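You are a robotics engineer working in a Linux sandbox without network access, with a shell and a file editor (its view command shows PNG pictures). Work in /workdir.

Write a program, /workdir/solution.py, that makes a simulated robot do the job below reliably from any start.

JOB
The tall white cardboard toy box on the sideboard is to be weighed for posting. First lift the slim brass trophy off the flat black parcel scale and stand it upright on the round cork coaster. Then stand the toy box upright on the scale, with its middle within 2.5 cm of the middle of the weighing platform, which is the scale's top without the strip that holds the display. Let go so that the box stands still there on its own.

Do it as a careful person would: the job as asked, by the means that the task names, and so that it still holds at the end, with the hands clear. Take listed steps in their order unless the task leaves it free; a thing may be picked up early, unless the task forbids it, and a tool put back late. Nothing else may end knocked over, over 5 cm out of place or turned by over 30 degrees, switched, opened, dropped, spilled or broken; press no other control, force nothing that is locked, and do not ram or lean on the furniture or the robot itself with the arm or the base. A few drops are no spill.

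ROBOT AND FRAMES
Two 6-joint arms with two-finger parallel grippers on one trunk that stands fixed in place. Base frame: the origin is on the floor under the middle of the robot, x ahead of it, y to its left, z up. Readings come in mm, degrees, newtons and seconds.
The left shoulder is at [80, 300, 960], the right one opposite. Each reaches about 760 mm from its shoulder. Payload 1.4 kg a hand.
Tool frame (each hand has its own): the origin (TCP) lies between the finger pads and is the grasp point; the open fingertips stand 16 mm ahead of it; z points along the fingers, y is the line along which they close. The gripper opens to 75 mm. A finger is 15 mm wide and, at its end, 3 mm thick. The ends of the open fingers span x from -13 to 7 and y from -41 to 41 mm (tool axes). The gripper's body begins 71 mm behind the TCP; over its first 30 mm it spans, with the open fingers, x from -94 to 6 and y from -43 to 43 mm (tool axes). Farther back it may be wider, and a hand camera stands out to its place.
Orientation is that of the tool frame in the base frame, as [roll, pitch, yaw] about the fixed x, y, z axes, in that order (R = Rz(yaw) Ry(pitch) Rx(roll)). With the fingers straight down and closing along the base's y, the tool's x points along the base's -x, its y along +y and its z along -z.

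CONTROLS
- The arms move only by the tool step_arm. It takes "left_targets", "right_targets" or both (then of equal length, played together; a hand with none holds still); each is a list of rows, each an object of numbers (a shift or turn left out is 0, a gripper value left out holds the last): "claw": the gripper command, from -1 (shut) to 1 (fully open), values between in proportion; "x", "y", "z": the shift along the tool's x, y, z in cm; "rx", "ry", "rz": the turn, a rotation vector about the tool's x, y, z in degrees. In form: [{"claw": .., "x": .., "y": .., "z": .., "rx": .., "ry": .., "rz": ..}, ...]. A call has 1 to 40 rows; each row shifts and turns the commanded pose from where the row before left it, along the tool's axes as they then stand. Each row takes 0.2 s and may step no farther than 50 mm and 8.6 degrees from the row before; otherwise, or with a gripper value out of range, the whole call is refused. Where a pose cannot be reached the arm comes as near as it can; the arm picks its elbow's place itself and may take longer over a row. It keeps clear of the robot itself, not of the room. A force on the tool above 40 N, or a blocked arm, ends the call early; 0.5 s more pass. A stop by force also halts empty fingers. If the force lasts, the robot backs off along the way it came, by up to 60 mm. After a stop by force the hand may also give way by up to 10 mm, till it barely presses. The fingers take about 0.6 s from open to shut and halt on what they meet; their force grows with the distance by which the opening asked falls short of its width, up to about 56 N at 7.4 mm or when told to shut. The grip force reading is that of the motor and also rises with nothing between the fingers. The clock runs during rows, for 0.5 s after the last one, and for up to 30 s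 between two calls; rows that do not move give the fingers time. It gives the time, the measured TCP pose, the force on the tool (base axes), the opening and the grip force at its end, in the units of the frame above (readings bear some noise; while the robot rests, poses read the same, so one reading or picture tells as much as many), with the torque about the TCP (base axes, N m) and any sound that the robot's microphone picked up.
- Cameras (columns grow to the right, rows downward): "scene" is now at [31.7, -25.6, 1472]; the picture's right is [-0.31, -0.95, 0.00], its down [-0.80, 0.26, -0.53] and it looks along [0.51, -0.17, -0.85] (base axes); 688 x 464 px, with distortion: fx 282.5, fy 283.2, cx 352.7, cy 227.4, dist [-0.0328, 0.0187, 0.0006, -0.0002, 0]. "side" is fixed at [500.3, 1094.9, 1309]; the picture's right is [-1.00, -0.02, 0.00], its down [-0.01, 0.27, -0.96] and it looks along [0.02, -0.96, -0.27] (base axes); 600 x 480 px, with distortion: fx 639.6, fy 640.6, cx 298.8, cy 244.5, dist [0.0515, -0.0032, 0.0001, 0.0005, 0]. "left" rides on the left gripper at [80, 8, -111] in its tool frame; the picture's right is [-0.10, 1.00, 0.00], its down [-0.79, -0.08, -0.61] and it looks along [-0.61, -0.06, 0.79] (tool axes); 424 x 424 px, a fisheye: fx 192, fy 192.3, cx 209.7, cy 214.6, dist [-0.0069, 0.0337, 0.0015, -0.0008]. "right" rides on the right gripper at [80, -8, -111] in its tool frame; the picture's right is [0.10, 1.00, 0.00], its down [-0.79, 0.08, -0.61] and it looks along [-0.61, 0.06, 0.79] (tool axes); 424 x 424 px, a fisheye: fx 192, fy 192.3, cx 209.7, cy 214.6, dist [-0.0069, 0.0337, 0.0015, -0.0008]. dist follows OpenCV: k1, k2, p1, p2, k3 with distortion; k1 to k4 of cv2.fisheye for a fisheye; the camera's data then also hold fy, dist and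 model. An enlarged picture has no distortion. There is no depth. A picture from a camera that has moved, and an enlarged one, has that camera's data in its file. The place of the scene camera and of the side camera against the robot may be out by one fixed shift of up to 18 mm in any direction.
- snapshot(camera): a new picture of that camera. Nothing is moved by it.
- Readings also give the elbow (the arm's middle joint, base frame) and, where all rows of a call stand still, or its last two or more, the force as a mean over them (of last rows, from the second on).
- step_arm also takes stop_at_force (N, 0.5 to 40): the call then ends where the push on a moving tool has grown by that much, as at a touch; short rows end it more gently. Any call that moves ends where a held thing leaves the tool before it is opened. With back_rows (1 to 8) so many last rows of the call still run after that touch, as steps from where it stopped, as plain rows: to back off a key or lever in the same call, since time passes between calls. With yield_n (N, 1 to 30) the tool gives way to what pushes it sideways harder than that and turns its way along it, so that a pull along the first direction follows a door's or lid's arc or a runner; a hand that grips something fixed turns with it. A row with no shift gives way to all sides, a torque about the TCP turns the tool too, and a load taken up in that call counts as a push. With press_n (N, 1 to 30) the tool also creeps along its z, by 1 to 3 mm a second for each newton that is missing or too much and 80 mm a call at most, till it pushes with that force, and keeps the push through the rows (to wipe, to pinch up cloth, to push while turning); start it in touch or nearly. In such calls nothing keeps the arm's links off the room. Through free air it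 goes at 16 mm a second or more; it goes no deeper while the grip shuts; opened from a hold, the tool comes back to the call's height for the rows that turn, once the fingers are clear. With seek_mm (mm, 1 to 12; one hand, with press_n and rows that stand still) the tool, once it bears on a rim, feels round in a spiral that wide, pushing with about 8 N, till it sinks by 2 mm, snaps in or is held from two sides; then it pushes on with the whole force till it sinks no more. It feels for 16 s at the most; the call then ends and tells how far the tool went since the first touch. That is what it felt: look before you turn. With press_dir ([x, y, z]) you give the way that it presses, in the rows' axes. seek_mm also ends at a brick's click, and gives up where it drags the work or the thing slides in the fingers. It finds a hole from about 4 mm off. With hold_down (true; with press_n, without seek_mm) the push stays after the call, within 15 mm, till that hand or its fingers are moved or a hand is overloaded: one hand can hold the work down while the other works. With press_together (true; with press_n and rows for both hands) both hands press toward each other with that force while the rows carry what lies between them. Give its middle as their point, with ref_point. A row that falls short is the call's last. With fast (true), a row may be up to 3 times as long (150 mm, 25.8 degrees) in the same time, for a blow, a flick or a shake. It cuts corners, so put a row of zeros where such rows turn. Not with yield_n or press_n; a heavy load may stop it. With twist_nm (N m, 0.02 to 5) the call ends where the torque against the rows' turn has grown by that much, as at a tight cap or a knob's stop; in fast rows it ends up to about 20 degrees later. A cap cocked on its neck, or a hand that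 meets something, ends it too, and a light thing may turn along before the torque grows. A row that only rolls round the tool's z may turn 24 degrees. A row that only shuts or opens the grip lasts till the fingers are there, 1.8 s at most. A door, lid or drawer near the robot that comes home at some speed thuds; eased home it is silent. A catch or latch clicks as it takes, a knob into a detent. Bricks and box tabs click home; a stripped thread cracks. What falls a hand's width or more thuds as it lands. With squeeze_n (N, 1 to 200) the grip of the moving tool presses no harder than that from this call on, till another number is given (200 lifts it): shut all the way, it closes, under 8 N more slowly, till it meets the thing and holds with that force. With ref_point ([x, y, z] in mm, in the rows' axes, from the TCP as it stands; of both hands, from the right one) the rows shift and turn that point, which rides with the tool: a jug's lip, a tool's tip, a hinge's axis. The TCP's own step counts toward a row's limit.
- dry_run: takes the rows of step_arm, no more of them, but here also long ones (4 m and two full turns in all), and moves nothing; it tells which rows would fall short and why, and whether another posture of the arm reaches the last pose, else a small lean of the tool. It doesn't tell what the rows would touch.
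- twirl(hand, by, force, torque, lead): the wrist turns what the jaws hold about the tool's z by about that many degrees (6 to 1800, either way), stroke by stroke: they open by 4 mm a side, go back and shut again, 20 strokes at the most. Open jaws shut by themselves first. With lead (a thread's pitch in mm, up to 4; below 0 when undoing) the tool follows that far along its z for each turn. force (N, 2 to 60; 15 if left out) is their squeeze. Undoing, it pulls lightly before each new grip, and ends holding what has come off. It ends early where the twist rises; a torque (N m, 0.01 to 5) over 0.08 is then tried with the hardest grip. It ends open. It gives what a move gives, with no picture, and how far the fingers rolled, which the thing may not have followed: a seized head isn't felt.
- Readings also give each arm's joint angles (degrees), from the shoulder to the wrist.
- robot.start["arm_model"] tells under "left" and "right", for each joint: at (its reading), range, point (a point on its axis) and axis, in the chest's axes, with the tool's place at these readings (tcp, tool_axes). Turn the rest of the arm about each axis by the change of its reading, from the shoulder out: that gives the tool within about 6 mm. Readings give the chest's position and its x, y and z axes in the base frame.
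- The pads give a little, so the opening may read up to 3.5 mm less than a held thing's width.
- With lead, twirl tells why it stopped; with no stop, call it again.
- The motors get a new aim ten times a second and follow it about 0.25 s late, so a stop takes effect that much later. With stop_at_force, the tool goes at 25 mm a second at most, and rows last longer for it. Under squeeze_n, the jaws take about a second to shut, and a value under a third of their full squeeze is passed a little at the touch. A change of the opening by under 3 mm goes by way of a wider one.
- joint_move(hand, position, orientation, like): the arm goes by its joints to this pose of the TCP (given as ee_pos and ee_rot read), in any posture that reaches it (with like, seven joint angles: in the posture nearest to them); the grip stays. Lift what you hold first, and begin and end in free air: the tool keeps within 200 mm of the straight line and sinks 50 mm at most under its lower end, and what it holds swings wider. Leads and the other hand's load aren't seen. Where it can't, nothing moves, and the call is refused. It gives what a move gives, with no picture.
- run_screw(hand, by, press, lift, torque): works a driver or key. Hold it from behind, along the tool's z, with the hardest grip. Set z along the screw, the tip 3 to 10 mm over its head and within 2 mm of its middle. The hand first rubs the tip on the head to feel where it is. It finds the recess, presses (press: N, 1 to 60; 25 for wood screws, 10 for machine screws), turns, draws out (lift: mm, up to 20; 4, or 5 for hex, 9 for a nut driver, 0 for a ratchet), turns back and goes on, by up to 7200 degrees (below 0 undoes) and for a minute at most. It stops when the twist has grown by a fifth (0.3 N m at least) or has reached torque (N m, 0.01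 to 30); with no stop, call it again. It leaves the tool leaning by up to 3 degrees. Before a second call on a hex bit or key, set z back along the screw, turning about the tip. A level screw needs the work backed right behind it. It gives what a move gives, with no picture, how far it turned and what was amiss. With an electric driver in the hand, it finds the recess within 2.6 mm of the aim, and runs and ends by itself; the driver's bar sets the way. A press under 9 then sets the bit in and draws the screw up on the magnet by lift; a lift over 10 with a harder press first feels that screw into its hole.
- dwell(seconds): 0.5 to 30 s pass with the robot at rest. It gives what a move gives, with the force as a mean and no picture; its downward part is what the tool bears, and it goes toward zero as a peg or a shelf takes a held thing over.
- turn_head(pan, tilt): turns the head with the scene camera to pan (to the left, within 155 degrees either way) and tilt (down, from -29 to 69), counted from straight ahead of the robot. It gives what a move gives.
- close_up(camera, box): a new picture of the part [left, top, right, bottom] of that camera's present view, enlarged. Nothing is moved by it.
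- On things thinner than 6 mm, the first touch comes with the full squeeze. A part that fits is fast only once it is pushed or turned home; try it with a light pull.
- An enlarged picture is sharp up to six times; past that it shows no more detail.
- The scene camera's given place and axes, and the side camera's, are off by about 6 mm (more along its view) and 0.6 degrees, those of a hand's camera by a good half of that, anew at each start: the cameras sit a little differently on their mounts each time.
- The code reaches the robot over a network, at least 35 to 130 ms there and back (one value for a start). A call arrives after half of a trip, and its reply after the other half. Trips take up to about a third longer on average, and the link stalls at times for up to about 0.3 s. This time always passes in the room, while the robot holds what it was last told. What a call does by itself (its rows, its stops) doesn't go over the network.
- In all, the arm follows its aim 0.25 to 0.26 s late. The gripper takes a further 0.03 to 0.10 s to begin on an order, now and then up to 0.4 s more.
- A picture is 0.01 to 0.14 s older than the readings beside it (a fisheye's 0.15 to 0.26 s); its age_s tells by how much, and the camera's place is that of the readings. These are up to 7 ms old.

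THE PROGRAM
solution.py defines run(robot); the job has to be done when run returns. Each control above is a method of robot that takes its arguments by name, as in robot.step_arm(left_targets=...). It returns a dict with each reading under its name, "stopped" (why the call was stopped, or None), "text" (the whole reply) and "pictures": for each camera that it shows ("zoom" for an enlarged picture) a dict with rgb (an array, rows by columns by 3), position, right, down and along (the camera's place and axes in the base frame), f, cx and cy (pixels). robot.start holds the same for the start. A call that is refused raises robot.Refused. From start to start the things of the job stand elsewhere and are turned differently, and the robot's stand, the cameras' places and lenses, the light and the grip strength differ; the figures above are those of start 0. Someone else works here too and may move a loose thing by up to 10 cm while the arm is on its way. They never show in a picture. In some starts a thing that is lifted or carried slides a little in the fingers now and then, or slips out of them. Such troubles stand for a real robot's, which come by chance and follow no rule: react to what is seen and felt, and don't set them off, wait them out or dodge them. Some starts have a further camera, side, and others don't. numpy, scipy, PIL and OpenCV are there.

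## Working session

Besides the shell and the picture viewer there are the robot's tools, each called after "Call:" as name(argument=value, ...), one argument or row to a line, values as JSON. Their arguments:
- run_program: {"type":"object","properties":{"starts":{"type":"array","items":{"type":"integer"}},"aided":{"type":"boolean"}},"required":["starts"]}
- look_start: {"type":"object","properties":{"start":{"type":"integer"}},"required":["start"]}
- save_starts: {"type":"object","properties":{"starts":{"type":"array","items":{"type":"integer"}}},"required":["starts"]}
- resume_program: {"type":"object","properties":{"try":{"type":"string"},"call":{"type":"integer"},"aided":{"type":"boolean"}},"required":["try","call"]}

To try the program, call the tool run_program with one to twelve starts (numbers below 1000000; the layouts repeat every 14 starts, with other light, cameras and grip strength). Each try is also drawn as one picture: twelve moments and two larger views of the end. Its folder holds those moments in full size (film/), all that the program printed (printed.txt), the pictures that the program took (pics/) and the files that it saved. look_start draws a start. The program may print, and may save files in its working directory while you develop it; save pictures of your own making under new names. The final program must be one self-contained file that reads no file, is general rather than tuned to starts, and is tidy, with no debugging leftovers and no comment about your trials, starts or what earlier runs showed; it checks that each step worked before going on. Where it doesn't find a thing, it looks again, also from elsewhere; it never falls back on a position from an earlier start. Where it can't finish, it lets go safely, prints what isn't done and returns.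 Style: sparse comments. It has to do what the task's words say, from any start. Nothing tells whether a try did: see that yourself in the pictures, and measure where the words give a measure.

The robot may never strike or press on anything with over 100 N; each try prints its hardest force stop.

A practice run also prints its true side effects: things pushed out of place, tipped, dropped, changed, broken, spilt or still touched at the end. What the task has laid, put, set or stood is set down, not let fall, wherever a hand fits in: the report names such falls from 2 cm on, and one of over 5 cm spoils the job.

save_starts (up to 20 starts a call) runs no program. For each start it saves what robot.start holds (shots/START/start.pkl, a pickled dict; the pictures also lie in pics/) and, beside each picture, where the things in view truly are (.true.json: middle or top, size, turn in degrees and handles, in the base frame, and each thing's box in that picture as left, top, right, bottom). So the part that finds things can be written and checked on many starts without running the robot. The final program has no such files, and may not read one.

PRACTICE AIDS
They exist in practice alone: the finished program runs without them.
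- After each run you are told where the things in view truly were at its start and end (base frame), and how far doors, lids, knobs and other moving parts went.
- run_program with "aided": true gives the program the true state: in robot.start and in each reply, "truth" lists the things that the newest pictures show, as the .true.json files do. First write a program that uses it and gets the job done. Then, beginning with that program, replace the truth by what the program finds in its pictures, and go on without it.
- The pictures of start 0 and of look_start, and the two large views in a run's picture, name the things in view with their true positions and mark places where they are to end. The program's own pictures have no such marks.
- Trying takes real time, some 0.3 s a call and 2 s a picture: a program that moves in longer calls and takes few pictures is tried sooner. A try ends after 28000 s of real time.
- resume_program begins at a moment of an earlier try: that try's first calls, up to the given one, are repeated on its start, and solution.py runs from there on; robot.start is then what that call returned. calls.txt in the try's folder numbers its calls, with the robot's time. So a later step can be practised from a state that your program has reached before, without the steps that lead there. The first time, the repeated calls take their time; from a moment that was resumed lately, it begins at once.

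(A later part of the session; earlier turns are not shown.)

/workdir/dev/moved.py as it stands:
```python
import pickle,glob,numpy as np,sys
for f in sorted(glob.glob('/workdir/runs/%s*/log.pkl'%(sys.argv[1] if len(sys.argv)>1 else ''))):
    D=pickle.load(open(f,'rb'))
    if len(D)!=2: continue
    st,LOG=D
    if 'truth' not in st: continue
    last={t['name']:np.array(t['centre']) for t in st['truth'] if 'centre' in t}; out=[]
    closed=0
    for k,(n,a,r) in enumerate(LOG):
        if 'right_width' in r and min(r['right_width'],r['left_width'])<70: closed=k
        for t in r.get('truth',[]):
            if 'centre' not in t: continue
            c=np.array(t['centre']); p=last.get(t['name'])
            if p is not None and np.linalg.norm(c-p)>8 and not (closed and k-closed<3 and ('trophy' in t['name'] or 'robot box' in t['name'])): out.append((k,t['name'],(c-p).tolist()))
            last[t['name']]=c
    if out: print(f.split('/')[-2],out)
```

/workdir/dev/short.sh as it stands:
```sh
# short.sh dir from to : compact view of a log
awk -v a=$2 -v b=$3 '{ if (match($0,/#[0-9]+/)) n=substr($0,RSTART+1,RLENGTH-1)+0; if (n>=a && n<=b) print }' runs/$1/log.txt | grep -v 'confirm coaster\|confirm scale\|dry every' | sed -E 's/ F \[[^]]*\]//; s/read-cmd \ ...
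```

Call:
run_program(
  starts=[28,29,30,31,32,33,34,35,36,37],
  aided=true,
)

```text
start 28: the program ran to its end; ended at 141 s after 151 calls; force stops 0; side effects: none; picture: runs/019_start28/film.png
truly, at the start (base frame, mm): brass trophy middle [648.0, -80.0, 949.0], turned -90.0 degrees; coaster top [539.0, 117.0, 840.0], turned 113.0 degrees; toy robot box middle [620.0, -260.0, 958.0], turned 0.0 degrees; parcel scale pan top [648.0, -80.0, 852.0], turned -90.0 degrees; wooden souvenir block middle [550.0, 389.0, 897.0], turned -90.0 degrees; parcel scale tare button middle [544.0, -135.0, 854.0], slid to -0.0 (shut 0.0, open 2.0); coaster middle [539.0, 117.0, 837.0], turned 113.0 degrees; sideboard drawer middle [591.0, 158.0, 736.0], slid to 0.0 (shut 0.0, open 195.0); keepsake chest drawer middle [687.0, 238.0, 857.0], slid to 0.0 (shut 0.0, open 90.0); keepsake chest lid middle [705.0, 238.0, 954.0], turned to -0.0 degrees (shut 0.0, open 92.0); keepsake chest middle [707.0, 238.0, 890.0], turned -90.0 degrees; parcel scale middle [630.0, -80.0, 843.0], turned -90.0 degrees; camera middle [685.0, 194.0, 1011.0], turned -90.0 degrees; forest picture block middle [595.0, 597.0, 874.0], turned -90.0 degrees; right light bar button middle [722.0, -493.0, 956.0], slid to -0.0 (shut 0.0, open 3.0); model ship middle [652.0, 680.0, 1036.0], turned -90.0 degrees
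truly, at the end (base frame, mm): brass trophy middle [541.0, 118.0, 937.0], turned -65.0 degrees; coaster top [539.0, 117.0, 840.0], turned 113.0 degrees; toy robot box middle [648.0, -79.0, 976.0], turned 23.0 degrees; parcel scale pan top [648.0, -80.0, 852.0], turned -90.0 degrees; wooden souvenir block middle [550.0, 389.0, 897.0], turned -90.0 degrees; parcel scale tare button middle [544.0, -135.0, 854.0], slid to -0.0 (shut 0.0, open 2.0); coaster middle [539.0, 117.0, 837.0], turned 113.0 degrees; keepsake chest lid middle [705.0, 238.0, 954.0], turned to -0.0 degrees (shut 0.0, open 92.0); forest picture block middle [595.0, 597.0, 874.0], turned -90.0 degrees; camera middle [685.0, 194.0, 1011.0], turned -90.0 degrees; keepsake chest drawer middle [687.0, 238.0, 857.0], slid to 0.0 (shut 0.0, open 90.0); keepsake chest middle [707.0, 238.0, 890.0], turned -90.0 degrees; sideboard drawer middle [591.0, 158.0, 736.0], slid to 0.0 (shut 0.0, open 195.0); right light bar button middle [722.0, -493.0, 956.0], slid to -0.0 (shut 0.0, open 3.0); parcel scale middle [630.0, -80.0, 843.0], turned -90.0 degrees; model ship middle [652.0, 680.0, 1036.0], turned -90.0 degrees
truly, parts that move: parcel scale tare button slides from 0 (shut) to 2 (open) mm: -0 at the start, -0 to -0 on the way, -0 at the end; sideboard drawer slides from 0 (shut) to 195 (open) mm: 0 at the start, 0 to 0 on the way, 0 at the end; keepsake chest drawer slides from 0 (shut) to 90 (open) mm: 0 at the start, 0 to 0 on the way, 0 at the end; keepsake chest lid turns from 0 (shut) to 92 (open) degrees: -0 at the start, -0 to -0 on the way, -0 at the end; right light bar button slides from 0 (shut) to 3 (open) mm: -0 at the start, -0 to -0 on the way, -0 at the end
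#151 Done: the trophy stands on the coaster and the toy box on the scale.
#151 cpu 28

start 29: the program ran to its end; ended at 132 s after 151 calls; force stops 0; side effects: none; picture: runs/019_start29/film.png
truly, at the start (base frame, mm): brass trophy middle [598.0, -80.0, 949.0], turned -90.0 degrees; coaster top [472.0, 136.0, 840.0], turned -16.0 degrees; toy robot box middle [570.0, -260.0, 958.0], turned 0.0 degrees; parcel scale pan top [598.0, -80.0, 852.0], turned -90.0 degrees; wooden souvenir block middle [500.0, 389.0, 897.0], turned -90.0 degrees; coaster middle [472.0, 136.0, 837.0], turned -16.0 degrees; keepsake chest drawer middle [637.0, 238.0, 857.0], slid to 0.0 (shut 0.0, open 90.0); parcel scale tare button middle [494.0, -135.0, 854.0], slid to -0.0 (shut 0.0, open 2.0); sideboard drawer middle [541.0, 158.0, 736.0], slid to 0.0 (shut 0.0, open 195.0); keepsake chest middle [657.0, 238.0, 890.0], turned -90.0 degrees; keepsake chest lid middle [655.0, 238.0, 954.0], turned to -0.0 degrees (shut 0.0, open 92.0); camera middle [635.0, 194.0, 1011.0], turned -90.0 degrees; forest picture block middle [545.0, 597.0, 874.0], turned -90.0 degrees; parcel scale middle [580.0, -80.0, 843.0], turned -90.0 degrees; model ship middle [602.0, 680.0, 1036.0], turned -90.0 degrees; right light bar button middle [672.0, -493.0, 956.0], slid to -0.0 (shut 0.0, open 3.0)
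truly, at the end (base frame, mm): brass trophy middle [472.0, 133.0, 937.0], turned -62.0 degrees; coaster top [472.0, 137.0, 840.0], turned -16.0 degrees; toy robot box middle [596.0, -77.0, 976.0], turned 24.0 degrees; parcel scale pan top [598.0, -80.0, 852.0], turned -90.0 degrees; wooden souvenir block middle [500.0, 389.0, 897.0], turned -90.0 degrees; parcel scale tare button middle [494.0, -135.0, 854.0], slid to -0.0 (shut 0.0, open 2.0); coaster middle [472.0, 137.0, 837.0], turned -16.0 degrees; keepsake chest lid middle [655.0, 238.0, 954.0], turned to -0.0 degrees (shut 0.0, open 92.0); camera middle [635.0, 194.0, 1011.0], turned -90.0 degrees; keepsake chest drawer middle [637.0, 238.0, 857.0], slid to 0.0 (shut 0.0, open 90.0); forest picture block middle [545.0, 597.0, 874.0], turned -90.0 degrees; keepsake chest middle [657.0, 238.0, 890.0], turned -90.0 degrees; right light bar button middle [672.0, -493.0, 956.0], slid to -0.0 (shut 0.0, open 3.0); parcel scale middle [580.0, -80.0, 843.0], turned -90.0 degrees; sideboard drawer middle [541.0, 158.0, 736.0], slid to 0.0 (shut 0.0, open 195.0); model ship middle [602.0, 680.0, 1036.0], turned -90.0 degrees
truly, parts that move: keepsake chest drawer slides from 0 (shut) to 90 (open) mm: 0 at the start, 0 to 0 on the way, 0 at the end; parcel scale tare button slides from 0 (shut) to 2 (open) mm: -0 at the start, -0 to -0 on the way, -0 at the end; sideboard drawer slides from 0 (shut) to 195 (open) mm: 0 at the start, 0 to 0 on the way, 0 at the end; keepsake chest lid turns from 0 (shut) to 92 (open) degrees: -0 at the start, -0 to -0 on the way, -0 at the end; right light bar button slides from 0 (shut) to 3 (open) mm: -0 at the start, -0 to -0 on the way, -0 at the end
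#151 Done: the trophy stands on the coaster and the toy box on the scale.
#151 cpu 27

start 30: the program ran to its end; ended at 170 s after 190 calls; force stops 0; side effects: none; picture: runs/019_start30/film.png
truly, at the start (base frame, mm): brass trophy middle [598.0, -80.0, 949.0], turned -90.0 degrees; coaster top [505.0, 138.0, 840.0], turned 95.0 degrees; toy robot box middle [570.0, -260.0, 958.0], turned 0.0 degrees; parcel scale pan top [598.0, -80.0, 852.0], turned -90.0 degrees; wooden souvenir block middle [500.0, 389.0, 897.0], turned -90.0 degrees; coaster middle [505.0, 138.0, 837.0], turned 95.0 degrees; parcel scale tare button middle [494.0, -135.0, 854.0], slid to -0.0 (shut 0.0, open 2.0); keepsake chest drawer middle [637.0, 238.0, 857.0], slid to 0.0 (shut 0.0, open 90.0); sideboard drawer middle [541.0, 158.0, 736.0], slid to 0.0 (shut 0.0, open 195.0); keepsake chest lid middle [655.0, 238.0, 954.0], turned to -0.0 degrees (shut 0.0, open 92.0); keepsake chest middle [657.0, 238.0, 890.0], turned -90.0 degrees; camera middle [635.0, 194.0, 1011.0], turned -90.0 degrees; forest picture block middle [545.0, 597.0, 874.0], turned -90.0 degrees; parcel scale middle [580.0, -80.0, 843.0], turned -90.0 degrees; model ship middle [602.0, 680.0, 1036.0], turned -90.0 degrees; right light bar button middle [672.0, -493.0, 956.0], slid to -0.0 (shut 0.0, open 3.0)
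truly, at the end (base frame, mm): brass trophy middle [508.0, 138.0, 937.0], turned -71.0 degrees; coaster top [505.0, 138.0, 840.0], turned 95.0 degrees; toy robot box middle [601.0, -79.0, 976.0], turned 20.0 degrees; parcel scale pan top [598.0, -80.0, 852.0], turned -90.0 degrees; wooden souvenir block middle [500.0, 389.0, 897.0], turned -90.0 degrees; parcel scale tare button middle [494.0, -135.0, 854.0], slid to -0.0 (shut 0.0, open 2.0); coaster middle [505.0, 138.0, 837.0], turned 95.0 degrees; keepsake chest lid middle [655.0, 238.0, 954.0], turned to -0.0 degrees (shut 0.0, open 92.0); camera middle [635.0, 194.0, 1011.0], turned -90.0 degrees; keepsake chest drawer middle [637.0, 238.0, 857.0], slid to 0.0 (shut 0.0, open 90.0); forest picture block middle [545.0, 597.0, 874.0], turned -90.0 degrees; keepsake chest middle [657.0, 238.0, 890.0], turned -90.0 degrees; right light bar button middle [672.0, -493.0, 956.0], slid to -0.0 (shut 0.0, open 3.0); sideboard drawer middle [541.0, 158.0, 736.0], slid to 0.0 (shut 0.0, open 195.0); parcel scale middle [580.0, -80.0, 843.0], turned -90.0 degrees; model ship middle [602.0, 680.0, 1036.0], turned -90.0 degrees
truly, parts that move: parcel scale tare button slides from 0 (shut) to 2 (open) mm: -0 at the start, -0 to -0 on the way, -0 at the end; keepsake chest drawer slides from 0 (shut) to 90 (open) mm: 0 at the start, 0 to 0 on the way, 0 at the end; sideboard drawer slides from 0 (shut) to 195 (open) mm: 0 at the start, 0 to 0 on the way, 0 at the end; keepsake chest lid turns from 0 (shut) to 92 (open) degrees: -0 at the start, -0 to -0 on the way, -0 at the end; right light bar button slides from 0 (shut) to 3 (open) mm: -0 at the start, -0 to -0 on the way, -0 at the end
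#47 Trouble: the trophy is not between the fingers
#190 Done: the trophy stands on the coaster and the toy box on the scale.
#190 cpu 31

start 31: the program ran to its end; ended at 129 s after 148 calls; force stops 0; side effects: none; picture: runs/019_start31/film.png
truly, at the start (base frame, mm): brass trophy middle [598.0, -130.0, 949.0], turned -90.0 degrees; coaster top [477.0, 70.0, 840.0], turned -71.0 degrees; toy robot box middle [570.0, -310.0, 958.0], turned 0.0 degrees; parcel scale pan top [598.0, -130.0, 852.0], turned -90.0 degrees; wooden souvenir block middle [500.0, 339.0, 897.0], turned -90.0 degrees; parcel scale tare button middle [494.0, -185.0, 854.0], slid to -0.0 (shut 0.0, open 2.0); coaster middle [477.0, 70.0, 837.0], turned -71.0 degrees; keepsake chest drawer middle [637.0, 188.0, 857.0], slid to 0.0 (shut 0.0, open 90.0); sideboard drawer middle [541.0, 108.0, 736.0], slid to 0.0 (shut 0.0, open 195.0); keepsake chest middle [657.0, 188.0, 890.0], turned -90.0 degrees; keepsake chest lid middle [655.0, 188.0, 954.0], turned to -0.0 degrees (shut 0.0, open 92.0); forest picture block middle [545.0, 547.0, 874.0], turned -90.0 degrees; camera middle [635.0, 144.0, 1011.0], turned -90.0 degrees; parcel scale middle [580.0, -130.0, 843.0], turned -90.0 degrees; model ship middle [602.0, 630.0, 1036.0], turned -90.0 degrees; right light bar button middle [672.0, -543.0, 956.0], slid to -0.0 (shut 0.0, open 3.0)
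truly, at the end (base frame, mm): brass trophy middle [480.0, 72.0, 937.0], turned -66.0 degrees; coaster top [477.0, 70.0, 840.0], turned -72.0 degrees; toy robot box middle [601.0, -131.0, 976.0], turned 16.0 degrees; parcel scale pan top [598.0, -130.0, 852.0], turned -90.0 degrees; wooden souvenir block middle [500.0, 339.0, 897.0], turned -90.0 degrees; parcel scale tare button middle [494.0, -185.0, 854.0], slid to -0.0 (shut 0.0, open 2.0); forest picture block middle [545.0, 547.0, 874.0], turned -90.0 degrees; coaster middle [477.0, 70.0, 837.0], turned -72.0 degrees; keepsake chest lid middle [655.0, 188.0, 954.0], turned to -0.0 degrees (shut 0.0, open 92.0); keepsake chest drawer middle [637.0, 188.0, 857.0], slid to 0.0 (shut 0.0, open 90.0); parcel scale middle [580.0, -130.0, 843.0], turned -90.0 degrees; model ship middle [602.0, 630.0, 1036.0], turned -90.0 degrees; camera middle [635.0, 144.0, 1011.0], turned -90.0 degrees; keepsake chest middle [657.0, 188.0, 890.0], turned -90.0 degrees; sideboard drawer middle [541.0, 108.0, 736.0], slid to 0.0 (shut 0.0, open 195.0); right light bar button middle [672.0, -543.0, 956.0], slid to -0.0 (shut 0.0, open 3.0)
truly, parts that move: parcel scale tare button slides from 0 (shut) to 2 (open) mm: -0 at the start, -0 to -0 on the way, -0 at the end; keepsake chest drawer slides from 0 (shut) to 90 (open) mm: 0 at the start, 0 to 0 on the way, 0 at the end; sideboard drawer slides from 0 (shut) to 195 (open) mm: 0 at the start, 0 to 0 on the way, 0 at the end; keepsake chest lid turns from 0 (shut) to 92 (open) degrees: -0 at the start, -0 to -0 on the way, -0 at the end; right light bar button slides from 0 (shut) to 3 (open) mm: -0 at the start, -0 to -0 on the way, -0 at the end
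#148 Done: the trophy stands on the coaster and the toy box on the scale.
#148 cpu 27

start 32: the program ran to its end; ended at 133 s after 150 calls; force stops 0; side effects: none; picture: runs/019_start32/film.png
truly, at the start (base frame, mm): brass trophy middle [598.0, -130.0, 949.0], turned -90.0 degrees; coaster top [493.0, 61.0, 840.0], turned -109.0 degrees; toy robot box middle [570.0, -310.0, 958.0], turned 0.0 degrees; parcel scale pan top [598.0, -130.0, 852.0], turned -90.0 degrees; wooden souvenir block middle [500.0, 339.0, 897.0], turned -90.0 degrees; parcel scale tare button middle [494.0, -185.0, 854.0], slid to -0.0 (shut 0.0, open 2.0); coaster middle [493.0, 61.0, 837.0], turned -109.0 degrees; keepsake chest drawer middle [637.0, 188.0, 857.0], slid to 0.0 (shut 0.0, open 90.0); sideboard drawer middle [541.0, 108.0, 736.0], slid to 0.0 (shut 0.0, open 195.0); forest picture block middle [545.0, 547.0, 874.0], turned -90.0 degrees; keepsake chest middle [657.0, 188.0, 890.0], turned -90.0 degrees; keepsake chest lid middle [655.0, 188.0, 954.0], turned to -0.0 degrees (shut 0.0, open 92.0); camera middle [635.0, 144.0, 1011.0], turned -90.0 degrees; parcel scale middle [580.0, -130.0, 843.0], turned -90.0 degrees; model ship middle [602.0, 630.0, 1036.0], turned -90.0 degrees; right light bar button middle [672.0, -543.0, 956.0], slid to -0.0 (shut 0.0, open 3.0)
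truly, at the end (base frame, mm): brass trophy middle [493.0, 63.0, 937.0], turned -68.0 degrees; coaster top [493.0, 61.0, 840.0], turned -110.0 degrees; toy robot box middle [598.0, -127.0, 976.0], turned 19.0 degrees; parcel scale pan top [598.0, -130.0, 852.0], turned -90.0 degrees; wooden souvenir block middle [500.0, 339.0, 897.0], turned -90.0 degrees; parcel scale tare button middle [494.0, -185.0, 854.0], slid to -0.0 (shut 0.0, open 2.0); forest picture block middle [545.0, 547.0, 874.0], turned -90.0 degrees; parcel scale middle [580.0, -130.0, 843.0], turned -90.0 degrees; keepsake chest lid middle [655.0, 188.0, 954.0], turned to -0.0 degrees (shut 0.0, open 92.0); coaster middle [493.0, 61.0, 837.0], turned -110.0 degrees; model ship middle [602.0, 630.0, 1036.0], turned -90.0 degrees; keepsake chest drawer middle [637.0, 188.0, 857.0], slid to 0.0 (shut 0.0, open 90.0); camera middle [635.0, 144.0, 1011.0], turned -90.0 degrees; keepsake chest middle [657.0, 188.0, 890.0], turned -90.0 degrees; sideboard drawer middle [541.0, 108.0, 736.0], slid to 0.0 (shut 0.0, open 195.0)
truly, parts that move: parcel scale tare button slides from 0 (shut) to 2 (open) mm: -0 at the start, -0 to -0 on the way, -0 at the end; keepsake chest drawer slides from 0 (shut) to 90 (open) mm: 0 at the start, 0 to 0 on the way, 0 at the end; sideboard drawer slides from 0 (shut) to 195 (open) mm: 0 at the start, 0 to 0 on the way, 0 at the end; keepsake chest lid turns from 0 (shut) to 92 (open) degrees: -0 at the start, -0 to -0 on the way, -0 at the end; right light bar button slides from 0 (shut) to 3 (open) mm: -0 at the start, -0 to -0 on the way, -0 at the end
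#150 Done: the trophy stands on the coaster and the toy box on the scale.
#150 cpu 28

start 33: the program ran to its end; ended at 234 s after 256 calls; force stops 0; side effects: none; picture: runs/019_start33/film.png
truly, at the start (base frame, mm): brass trophy middle [598.0, -80.0, 949.0], turned -90.0 degrees; coaster top [503.0, 131.0, 840.0], turned 165.0 degrees; toy robot box middle [570.0, -260.0, 958.0], turned 0.0 degrees; parcel scale pan top [598.0, -80.0, 852.0], turned -90.0 degrees; wooden souvenir block middle [500.0, 389.0, 897.0], turned -90.0 degrees; coaster middle [503.0, 131.0, 837.0], turned 165.0 degrees; keepsake chest drawer middle [637.0, 238.0, 857.0], slid to 0.0 (shut 0.0, open 90.0); sideboard drawer middle [541.0, 158.0, 736.0], slid to 0.0 (shut 0.0, open 195.0); parcel scale tare button middle [494.0, -135.0, 854.0], slid to -0.0 (shut 0.0, open 2.0); keepsake chest middle [657.0, 238.0, 890.0], turned -90.0 degrees; keepsake chest lid middle [655.0, 238.0, 954.0], turned to -0.0 degrees (shut 0.0, open 92.0); camera middle [635.0, 194.0, 1011.0], turned -90.0 degrees; forest picture block middle [545.0, 597.0, 874.0], turned -90.0 degrees; parcel scale middle [580.0, -80.0, 843.0], turned -90.0 degrees; model ship middle [602.0, 680.0, 1036.0], turned -90.0 degrees; right light bar button middle [672.0, -493.0, 956.0], slid to -0.0 (shut 0.0, open 3.0)
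truly, at the end (base frame, mm): brass trophy middle [560.0, -28.0, 949.0], turned -84.0 degrees; coaster top [503.0, 131.0, 840.0], turned 165.0 degrees; toy robot box middle [570.0, -260.0, 958.0], turned 0.0 degrees; parcel scale pan top [598.0, -80.0, 852.0], turned -90.0 degrees; wooden souvenir block middle [500.0, 389.0, 897.0], turned -90.0 degrees; parcel scale tare button middle [494.0, -135.0, 854.0], slid to -0.0 (shut 0.0, open 2.0); coaster middle [503.0, 131.0, 837.0], turned 165.0 degrees; keepsake chest lid middle [655.0, 238.0, 954.0], turned to -0.0 degrees (shut 0.0, open 92.0); camera middle [635.0, 194.0, 1011.0], turned -90.0 degrees; keepsake chest drawer middle [637.0, 238.0, 857.0], slid to 0.0 (shut 0.0, open 90.0); forest picture block middle [545.0, 597.0, 874.0], turned -90.0 degrees; keepsake chest middle [657.0, 238.0, 890.0], turned -90.0 degrees; sideboard drawer middle [541.0, 158.0, 736.0], slid to 0.0 (shut 0.0, open 195.0); parcel scale middle [580.0, -80.0, 843.0], turned -90.0 degrees; model ship middle [602.0, 680.0, 1036.0], turned -90.0 degrees
truly, parts that move: keepsake chest drawer slides from 0 (shut) to 90 (open) mm: 0 at the start, 0 to 0 on the way, 0 at the end; sideboard drawer slides from 0 (shut) to 195 (open) mm: 0 at the start, 0 to 0 on the way, 0 at the end; parcel scale tare button slides from 0 (shut) to 2 (open) mm: -0 at the start, -0 to -0 on the way, -0 at the end; keepsake chest lid turns from 0 (shut) to 92 (open) degrees: -0 at the start, -0 to -0 on the way, -0 at the end; right light bar button slides from 0 (shut) to 3 (open) mm: -0 at the start, -0 to -0 on the way, -0 at the end
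#51 Trouble: the trophy has slid too far in the fingers
#81 Trouble: the trophy has been moved
#104 Trouble: the trophy has been moved
#130 Trouble: the trophy has been moved
#153 Trouble: the trophy has been moved
#177 Trouble: the trophy has been moved
#201 Trouble: the trophy has been moved
#227 Trouble: the trophy has been moved
#250 Trouble: the trophy has been moved
#256 Not done: the trophy is not seen standing in the middle of the coaster.
#256 Not done: the toy box is not seen standing in the middle of the scale.
#256 cpu 30

start 34: the program ran to its end; ended at 141 s after 151 calls; force stops 0; side effects: none; picture: runs/019_start34/film.png
truly, at the start (base frame, mm): brass trophy middle [648.0, -130.0, 949.0], turned -90.0 degrees; coaster top [539.0, 171.0, 840.0], turned -6.0 degrees; toy robot box middle [620.0, -310.0, 958.0], turned 0.0 degrees; parcel scale pan top [648.0, -130.0, 852.0], turned -90.0 degrees; wooden souvenir block middle [550.0, 339.0, 897.0], turned -90.0 degrees; parcel scale tare button middle [544.0, -185.0, 854.0], slid to -0.0 (shut 0.0, open 2.0); coaster middle [539.0, 171.0, 837.0], turned -6.0 degrees; parcel scale middle [630.0, -130.0, 843.0], turned -90.0 degrees; keepsake chest drawer middle [687.0, 188.0, 857.0], slid to 0.0 (shut 0.0, open 90.0); forest picture block middle [595.0, 547.0, 874.0], turned -90.0 degrees; sideboard drawer middle [591.0, 108.0, 736.0], slid to 0.0 (shut 0.0, open 195.0); keepsake chest lid middle [705.0, 188.0, 954.0], turned to -0.0 degrees (shut 0.0, open 92.0); keepsake chest middle [707.0, 188.0, 890.0], turned -90.0 degrees; camera middle [685.0, 144.0, 1011.0], turned -90.0 degrees; model ship middle [652.0, 630.0, 1036.0], turned -90.0 degrees; right light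 bar button middle [722.0, -543.0, 956.0], slid to -0.0 (shut 0.0, open 3.0)
truly, at the end (base frame, mm): brass trophy middle [538.0, 169.0, 937.0], turned -58.0 degrees; coaster top [539.0, 172.0, 840.0], turned -6.0 degrees; toy robot box middle [648.0, -127.0, 976.0], turned 17.0 degrees; parcel scale pan top [648.0, -130.0, 852.0], turned -90.0 degrees; wooden souvenir block middle [550.0, 339.0, 897.0], turned -90.0 degrees; coaster middle [539.0, 172.0, 837.0], turned -6.0 degrees; parcel scale tare button middle [544.0, -185.0, 854.0], slid to -0.0 (shut 0.0, open 2.0); forest picture block middle [595.0, 547.0, 874.0], turned -90.0 degrees; parcel scale middle [630.0, -130.0, 843.0], turned -90.0 degrees; keepsake chest lid middle [705.0, 188.0, 954.0], turned to -0.0 degrees (shut 0.0, open 92.0); model ship middle [652.0, 630.0, 1036.0], turned -90.0 degrees; keepsake chest drawer middle [687.0, 188.0, 857.0], slid to 0.0 (shut 0.0, open 90.0); camera middle [685.0, 144.0, 1011.0], turned -90.0 degrees; keepsake chest middle [707.0, 188.0, 890.0], turned -90.0 degrees; sideboard drawer middle [591.0, 108.0, 736.0], slid to 0.0 (shut 0.0, open 195.0); right light bar button middle [722.0, -543.0, 956.0], slid to -0.0 (shut 0.0, open 3.0)
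truly, parts that move: parcel scale tare button slides from 0 (shut) to 2 (open) mm: -0 at the start, -0 to -0 on the way, -0 at the end; keepsake chest drawer slides from 0 (shut) to 90 (open) mm: 0 at the start, 0 to 0 on the way, 0 at the end; sideboard drawer slides from 0 (shut) to 195 (open) mm: 0 at the start, 0 to 0 on the way, 0 at the end; keepsake chest lid turns from 0 (shut) to 92 (open) degrees: -0 at the start, -0 to -0 on the way, -0 at the end; right light bar button slides from 0 (shut) to 3 (open) mm: -0 at the start, -0 to -0 on the way, -0 at the end
#151 Done: the trophy stands on the coaster and the toy box on the scale.
#151 cpu 28

start 35: the program ran to its end; ended at 128 s after 148 calls; force stops 0; side effects: none; picture: runs/019_start35/film.png
truly, at the start (base frame, mm): brass trophy middle [598.0, -130.0, 949.0], turned -90.0 degrees; coaster top [503.0, 157.0, 840.0], turned -160.0 degrees; toy robot box middle [570.0, -310.0, 958.0], turned 0.0 degrees; parcel scale pan top [598.0, -130.0, 852.0], turned -90.0 degrees; wooden souvenir block middle [500.0, 339.0, 897.0], turned -90.0 degrees; coaster middle [503.0, 157.0, 837.0], turned -160.0 degrees; parcel scale tare button middle [494.0, -185.0, 854.0], slid to -0.0 (shut 0.0, open 2.0); keepsake chest drawer middle [637.0, 188.0, 857.0], slid to 0.0 (shut 0.0, open 90.0); sideboard drawer middle [541.0, 108.0, 736.0], slid to 0.0 (shut 0.0, open 195.0); keepsake chest middle [657.0, 188.0, 890.0], turned -90.0 degrees; keepsake chest lid middle [655.0, 188.0, 954.0], turned to -0.0 degrees (shut 0.0, open 92.0); forest picture block middle [545.0, 547.0, 874.0], turned -90.0 degrees; camera middle [635.0, 144.0, 1011.0], turned -90.0 degrees; parcel scale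 middle [580.0, -130.0, 843.0], turned -90.0 degrees; model ship middle [602.0, 630.0, 1036.0], turned -90.0 degrees; right light bar button middle [672.0, -543.0, 956.0], slid to -0.0 (shut 0.0, open 3.0)
truly, at the end (base frame, mm): brass trophy middle [505.0, 159.0, 937.0], turned -62.0 degrees; coaster top [503.0, 157.0, 840.0], turned -160.0 degrees; toy robot box middle [604.0, -132.0, 976.0], turned 17.0 degrees; parcel scale pan top [598.0, -130.0, 852.0], turned -90.0 degrees; wooden souvenir block middle [500.0, 339.0, 897.0], turned -90.0 degrees; parcel scale tare button middle [494.0, -185.0, 854.0], slid to -0.0 (shut 0.0, open 2.0); coaster middle [503.0, 157.0, 837.0], turned -160.0 degrees; forest picture block middle [545.0, 547.0, 874.0], turned -90.0 degrees; keepsake chest lid middle [655.0, 188.0, 954.0], turned to -0.0 degrees (shut 0.0, open 92.0); model ship middle [602.0, 630.0, 1036.0], turned -90.0 degrees; keepsake chest drawer middle [637.0, 188.0, 857.0], slid to 0.0 (shut 0.0, open 90.0); camera middle [635.0, 144.0, 1011.0], turned -90.0 degrees; parcel scale middle [580.0, -130.0, 843.0], turned -90.0 degrees; keepsake chest middle [657.0, 188.0, 890.0], turned -90.0 degrees; right light bar button middle [672.0, -543.0, 956.0], slid to -0.0 (shut 0.0, open 3.0); sideboard drawer middle [541.0, 108.0, 736.0], slid to 0.0 (shut 0.0, open 195.0)
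truly, parts that move: parcel scale tare button slides from 0 (shut) to 2 (open) mm: -0 at the start, -0 to -0 on the way, -0 at the end; keepsake chest drawer slides from 0 (shut) to 90 (open) mm: 0 at the start, 0 to 0 on the way, 0 at the end; sideboard drawer slides from 0 (shut) to 195 (open) mm: 0 at the start, 0 to 0 on the way, 0 at the end; keepsake chest lid turns from 0 (shut) to 92 (open) degrees: -0 at the start, -0 to -0 on the way, -0 at the end; right light bar button slides from 0 (shut) to 3 (open) mm: -0 at the start, -0 to -0 on the way, -0 at the end
#148 Done: the trophy stands on the coaster and the toy box on the scale.
#148 cpu 28

start 36: the program ran to its end; ended at 144 s after 148 calls; force stops 0; side effects: none; picture: runs/019_start36/film.png
truly, at the start (base frame, mm): brass trophy middle [598.0, -80.0, 949.0], turned -90.0 degrees; coaster top [512.0, 200.0, 840.0], turned 8.0 degrees; toy robot box middle [570.0, -260.0, 958.0], turned 0.0 degrees; parcel scale pan top [598.0, -80.0, 852.0], turned -90.0 degrees; wooden souvenir block middle [500.0, 389.0, 897.0], turned -90.0 degrees; coaster middle [512.0, 200.0, 837.0], turned 8.0 degrees; keepsake chest drawer middle [637.0, 238.0, 857.0], slid to 0.0 (shut 0.0, open 90.0); parcel scale tare button middle [494.0, -135.0, 854.0], slid to -0.0 (shut 0.0, open 2.0); sideboard drawer middle [541.0, 158.0, 736.0], slid to 0.0 (shut 0.0, open 195.0); keepsake chest middle [657.0, 238.0, 890.0], turned -90.0 degrees; keepsake chest lid middle [655.0, 238.0, 954.0], turned to -0.0 degrees (shut 0.0, open 92.0); camera middle [635.0, 194.0, 1011.0], turned -90.0 degrees; forest picture block middle [545.0, 597.0, 874.0], turned -90.0 degrees; parcel scale middle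 [580.0, -80.0, 843.0], turned -90.0 degrees; model ship middle [602.0, 680.0, 1036.0], turned -90.0 degrees; right light bar button middle [672.0, -493.0, 956.0], slid to -0.0 (shut 0.0, open 3.0)
truly, at the end (base frame, mm): brass trophy middle [515.0, 201.0, 937.0], turned -59.0 degrees; coaster top [512.0, 200.0, 840.0], turned 8.0 degrees; toy robot box middle [600.0, -79.0, 976.0], turned 21.0 degrees; parcel scale pan top [598.0, -80.0, 852.0], turned -90.0 degrees; wooden souvenir block middle [500.0, 389.0, 897.0], turned -90.0 degrees; coaster middle [512.0, 200.0, 837.0], turned 8.0 degrees; parcel scale tare button middle [494.0, -135.0, 854.0], slid to -0.0 (shut 0.0, open 2.0); keepsake chest lid middle [655.0, 238.0, 954.0], turned to -0.0 degrees (shut 0.0, open 92.0); keepsake chest drawer middle [637.0, 238.0, 857.0], slid to 0.0 (shut 0.0, open 90.0); camera middle [635.0, 194.0, 1011.0], turned -90.0 degrees; forest picture block middle [545.0, 597.0, 874.0], turned -90.0 degrees; keepsake chest middle [657.0, 238.0, 890.0], turned -90.0 degrees; sideboard drawer middle [541.0, 158.0, 736.0], slid to 0.0 (shut 0.0, open 195.0); model ship middle [602.0, 680.0, 1036.0], turned -90.0 degrees; parcel scale middle [580.0, -80.0, 843.0], turned -90.0 degrees
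truly, parts that move: keepsake chest drawer slides from 0 (shut) to 90 (open) mm: 0 at the start, 0 to 0 on the way, 0 at the end; parcel scale tare button slides from 0 (shut) to 2 (open) mm: -0 at the start, -0 to -0 on the way, -0 at the end; sideboard drawer slides from 0 (shut) to 195 (open) mm: 0 at the start, 0 to 0 on the way, 0 at the end; keepsake chest lid turns from 0 (shut) to 92 (open) degrees: -0 at the start, -0 to -0 on the way, -0 at the end; right light bar button slides from 0 (shut) to 3 (open) mm: -0 at the start, -0 to -0 on the way, -0 at the end
#148 Done: the trophy stands on the coaster and the toy box on the scale.
#148 cpu 26

start 37: the program ran to its end; ended at 127 s after 144 calls; force stops 0; side effects: none; picture: runs/019_start37/film.png
truly, at the start (base frame, mm): brass trophy middle [598.0, -80.0, 949.0], turned -90.0 degrees; coaster top [487.0, 187.0, 840.0], turned -50.0 degrees; toy robot box middle [570.0, -260.0, 958.0], turned 0.0 degrees; parcel scale pan top [598.0, -80.0, 852.0], turned -90.0 degrees; wooden souvenir block middle [500.0, 389.0, 897.0], turned -90.0 degrees; coaster middle [487.0, 187.0, 837.0], turned -50.0 degrees; keepsake chest drawer middle [637.0, 238.0, 857.0], slid to 0.0 (shut 0.0, open 90.0); parcel scale tare button middle [494.0, -135.0, 854.0], slid to -0.0 (shut 0.0, open 2.0); sideboard drawer middle [541.0, 158.0, 736.0], slid to 0.0 (shut 0.0, open 195.0); keepsake chest middle [657.0, 238.0, 890.0], turned -90.0 degrees; keepsake chest lid middle [655.0, 238.0, 954.0], turned to -0.0 degrees (shut 0.0, open 92.0); camera middle [635.0, 194.0, 1011.0], turned -90.0 degrees; forest picture block middle [545.0, 597.0, 874.0], turned -90.0 degrees; parcel scale middle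 [580.0, -80.0, 843.0], turned -90.0 degrees; model ship middle [602.0, 680.0, 1036.0], turned -90.0 degrees; right light bar button middle [672.0, -493.0, 956.0], slid to -0.0 (shut 0.0, open 3.0)
truly, at the end (base frame, mm): brass trophy middle [491.0, 188.0, 937.0], turned -58.0 degrees; coaster top [487.0, 187.0, 840.0], turned -50.0 degrees; toy robot box middle [598.0, -83.0, 976.0], turned 23.0 degrees; parcel scale pan top [598.0, -80.0, 852.0], turned -90.0 degrees; wooden souvenir block middle [500.0, 389.0, 897.0], turned -90.0 degrees; coaster middle [487.0, 187.0, 837.0], turned -50.0 degrees; parcel scale tare button middle [494.0, -135.0, 854.0], slid to -0.0 (shut 0.0, open 2.0); keepsake chest lid middle [655.0, 238.0, 954.0], turned to -0.0 degrees (shut 0.0, open 92.0); keepsake chest drawer middle [637.0, 238.0, 857.0], slid to 0.0 (shut 0.0, open 90.0); camera middle [635.0, 194.0, 1011.0], turned -90.0 degrees; forest picture block middle [545.0, 597.0, 874.0], turned -90.0 degrees; keepsake chest middle [657.0, 238.0, 890.0], turned -90.0 degrees; right light bar button middle [672.0, -493.0, 956.0], slid to -0.0 (shut 0.0, open 3.0); sideboard drawer middle [541.0, 158.0, 736.0], slid to 0.0 (shut 0.0, open 195.0); parcel scale middle [580.0, -80.0, 843.0], turned -90.0 degrees; model ship middle [602.0, 680.0, 1036.0], turned -90.0 degrees
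truly, parts that move: keepsake chest drawer slides from 0 (shut) to 90 (open) mm: 0 at the start, 0 to 0 on the way, 0 at the end; parcel scale tare button slides from 0 (shut) to 2 (open) mm: -0 at the start, -0 to -0 on the way, -0 at the end; sideboard drawer slides from 0 (shut) to 195 (open) mm: 0 at the start, 0 to 0 on the way, 0 at the end; keepsake chest lid turns from 0 (shut) to 92 (open) degrees: -0 at the start, -0 to -0 on the way, -0 at the end; right light bar button slides from 0 (shut) to 3 (open) mm: -0 at the start, -0 to -0 on the way, -0 at the end
#144 Done: the trophy stands on the coaster and the toy box on the scale.
#144 cpu 27
```

```bash
cd /workdir; sh dev/short.sh 019_start33 38 104 | grep -v '^#.* g 0$' | cut -c1-160; echo; sh dev/short.sh 019_start30 38 49 | cut -c1-160; python3 dev/moved.py 019
```

```text
#38 t42.1 r n3 hand [ 619.5 -78.9 1004.5] rc -24.5 w 38.9 g 39 b[594, -82, 950] t1
#39 t43.3 r n3 hand [ 619.9 -78.6 1005.4] rc -35.6 w 38.9 g 40 b[595, -82, 951] t1
 #41 sight trophy [0.67/0.61 0.78 0.80 [16.8 0.8 -1.8] tilt 1.3/1]
 #41 watch trophy [0.64/0.59 0.63 0.00 [16.3 -0.4 -1.9] tilt 2.0/1]
 grip tcp [ 7.4 -0.4 153.3] lat 0.4 up [ 0.3 -22.2]
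#43 t45.5 r n3 hand [ 619.1 -80.8 1005.3] rc -46.3 w 38.9 g 40 b[594, -84, 950] t2
#44 t46.7 r n3 hand [ 615.8 -81.9 1014.5] rc -48. w 38.9 g 40 b[592, -85, 959] t1
 #46 sight trophy [0.70/0.64 0.78 0.80 [16.4 1.1 -1.1] tilt 0.2/1]
 #46 watch trophy [0.63/0.55 0.64 0.00 [16.7 -0.1 -1.9] tilt 0.3/1]
 grip tcp [ 7.8 -0.3 153.6] lat 0.3 up [ 0.2 -22.7]
#48 t50.0 r n8 hand [ 585.6 -19.4 1029.2] rc -33.5 w 39.6 g 40 b[564, -27, 951] t4
#49 t50.9 r n2 hand [ 583.5 -17.8 1028.8] rc -25.9 w 39.6 g 41 b[561, -26, 951] t4
 #51 sight trophy [0.72/0.62 0.56 0.80 [14.2 1.1 -2.1] tilt 3.4/4]
 #51 watch trophy [0.52/0.43 0.67 0.80 [18. -0.5 -1.2] tilt 2.8/4]
 grip tcp [ 7.4 -0.5 177.2] lat 0.5 up [ 2.3 -18.8]
>> Trouble: the trophy has slid too far in the fingers
#52 t53.2 r n4 hand [ 581.5 -23.9 1030.3] rc -21.3 w 39.4 g 40 b[556, -25, 951] t3
#53 t55.6 r n9 hand [ 582.6 -25. 1028.9] rc 8.6 w 39.3 g 38 b[557, -24, 951] t3
#54 t56.8 r n3 hand [ 583.7 -24.8 1028.5] rc 13.2 w 39.3 g 38 b[557, -24, 951] t3
 #61 confirm trophy [0.72/0.67 1.00 0.80 [20.6 -1.2 -7.8] tilt 0.7/0]
 #62 confirm toy box [0.84/0.83 1.00 0.25 [18. -0.9 -9.6] tilt 0.7/0]
 miss trophy [ 54.3 -159.3]
 miss toy box [ -30.2 -178.2]
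 plan right trophy az 28 radial 28 [ 583. -24.3 1003.6] pitch 20
 #65 sight trophy [0.65/0.60 1.00 0.80 [ 0.3 7.2 10.5] tilt 0.1/0]
 #66 confirm trophy [0.66/0.64 0.89 0.80 [20.1 -1.3 -7.3] tilt 0.7/0]
 #69 sight trophy [0.59/0.53 1.00 0.80 [17.2 -0.9 -1.7] tilt 0.1/0]
 #70 confirm trophy [0.66/0.64 0.76 0.80 [19.8 -1.3 -6.9] tilt 0.7/0]
 #73 sight trophy [0.65/0.61 1.00 0.80 [16.7 -2.6 -3.5] tilt 0.2/0]
 #75 sight trophy [0.62/0.58 1.00 0.80 [15.6 -0.2 -2.5] tilt 0.1/0]
 #77 sight trophy [0.68/0.63 1.00 0.80 [16.1 -1.3 -3.1] tilt 0.2/0]
 #80 sight trophy [0.70/0.67 0.85 0.80 [15.9 -1.2 -2.8] tilt 0.3/0]
 #81 confirm trophy [0.25/0.16 0.64 0.80 [-5. 2. -4.5] tilt 0.0/0]
>> Trouble: the trophy has been moved
 #86 confirm trophy [0.70/0.65 1.00 0.80 [20.5 -1.2 -7.7] tilt 0.7/0]
 #87 confirm toy box [0.84/0.82 1.00 0.25 [18.1 -1. -9.7] tilt 0.7/0]
 miss trophy [ 54.3 -159.3]
 miss toy box [ -30.2 -178.2]
 plan right trophy az 28 radial 28 [ 583. -24.3 1003.6] pitch 20
 #90 sight trophy [0.65/0.59 1.00 0.80 [ 0.7 6.7 10.4] tilt 0.2/0]
 #91 confirm trophy [0.64/0.63 0.91 0.80 [20.1 -1.3 -7.3] tilt 0.7/0]
 #93 sight trophy [0.60/0.52 1.00 0.80 [16.2 0.4 -1.6] tilt 0.2/0]
 #94 confirm trophy [0.67/0.64 0.77 0.80 [19.8 -1.3 -7. ] tilt 0.7/0]
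 #97 sight trophy [0.62/0.59 1.00 0.80 [16.8 -2.6 -3.6] tilt 0.2/0]
 #99 sight trophy [0.63/0.59 1.00 0.80 [16.3 -0.5 -2.4] tilt 0.1/0]
 #101 sight trophy [0.69/0.65 1.00 0.80 [16.3 -1.7 -2.9] tilt 0.1/0]
 #103 sight trophy [0.67/0.65 0.85 0.80 [15.8 -1.2 -3.1] tilt 0.2/0]
 #104 confirm trophy [0.23/0.09 0.62 0.80 [-2.3 2. -3.3] tilt 0.1/0]
>> Trouble: the trophy has been moved

#38 t40.7 r n3 hand [ 621. -100.5 997.2] rc -36. w 39.1 g 34 b[596, -82, 950] t0
 #40 sight trophy [0.69/0.63 0.80 0.80 [ 17.7 -20.9 -11.3] tilt 0.9/0]
 #40 watch trophy [0.70/0.67 0.62 0.00 [ 17.3 -20.4 -10.9] tilt 1.7/0]
 grip tcp [ 6.8 -0.4 155.6] lat 0.4 up [ 0.1 -21.7]
#42 t43.0 r n3 hand [620.9 -99.6 998.2] rc -45.8 w 39.1 g 34 b[596, -82, 950] t0
#43 t44.2 r n3 hand [ 618.5 -100.6 1009. ] rc -45.1 w 39.1 g 34 b[595, -84, 961] t1
 #45 sight trophy [0.72/0.65 0.80 0.80 [ 16.9 -18.7 -11. ] tilt 0.4/1]
 #45 watch trophy [0.62/0.59 0.62 0.00 [ 16.9 -20.3 -10.8] tilt 0.2/1]
 grip tcp [ 7.4 -0.3 156. ] lat 0.3 up [ -0. -22.4]
#47 t47.5 r n7 hand [ 595.1 -40.8 1043.4] rc 0. w 3.3 g 0 stopped in row 7 (right hand): the held thing left the tool; the commanded pose is now the measured on
>> Trouble: the trophy is not between the fingers
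#48 t48.8 r n3 hand [ 595.1 -41.4 1043.2] rc -0.2 w 12.9 g 0
#49 t50.4 r n3 hand [ 595. -41.3 1043.1] rc -0.3 w 74.9 g 0
```

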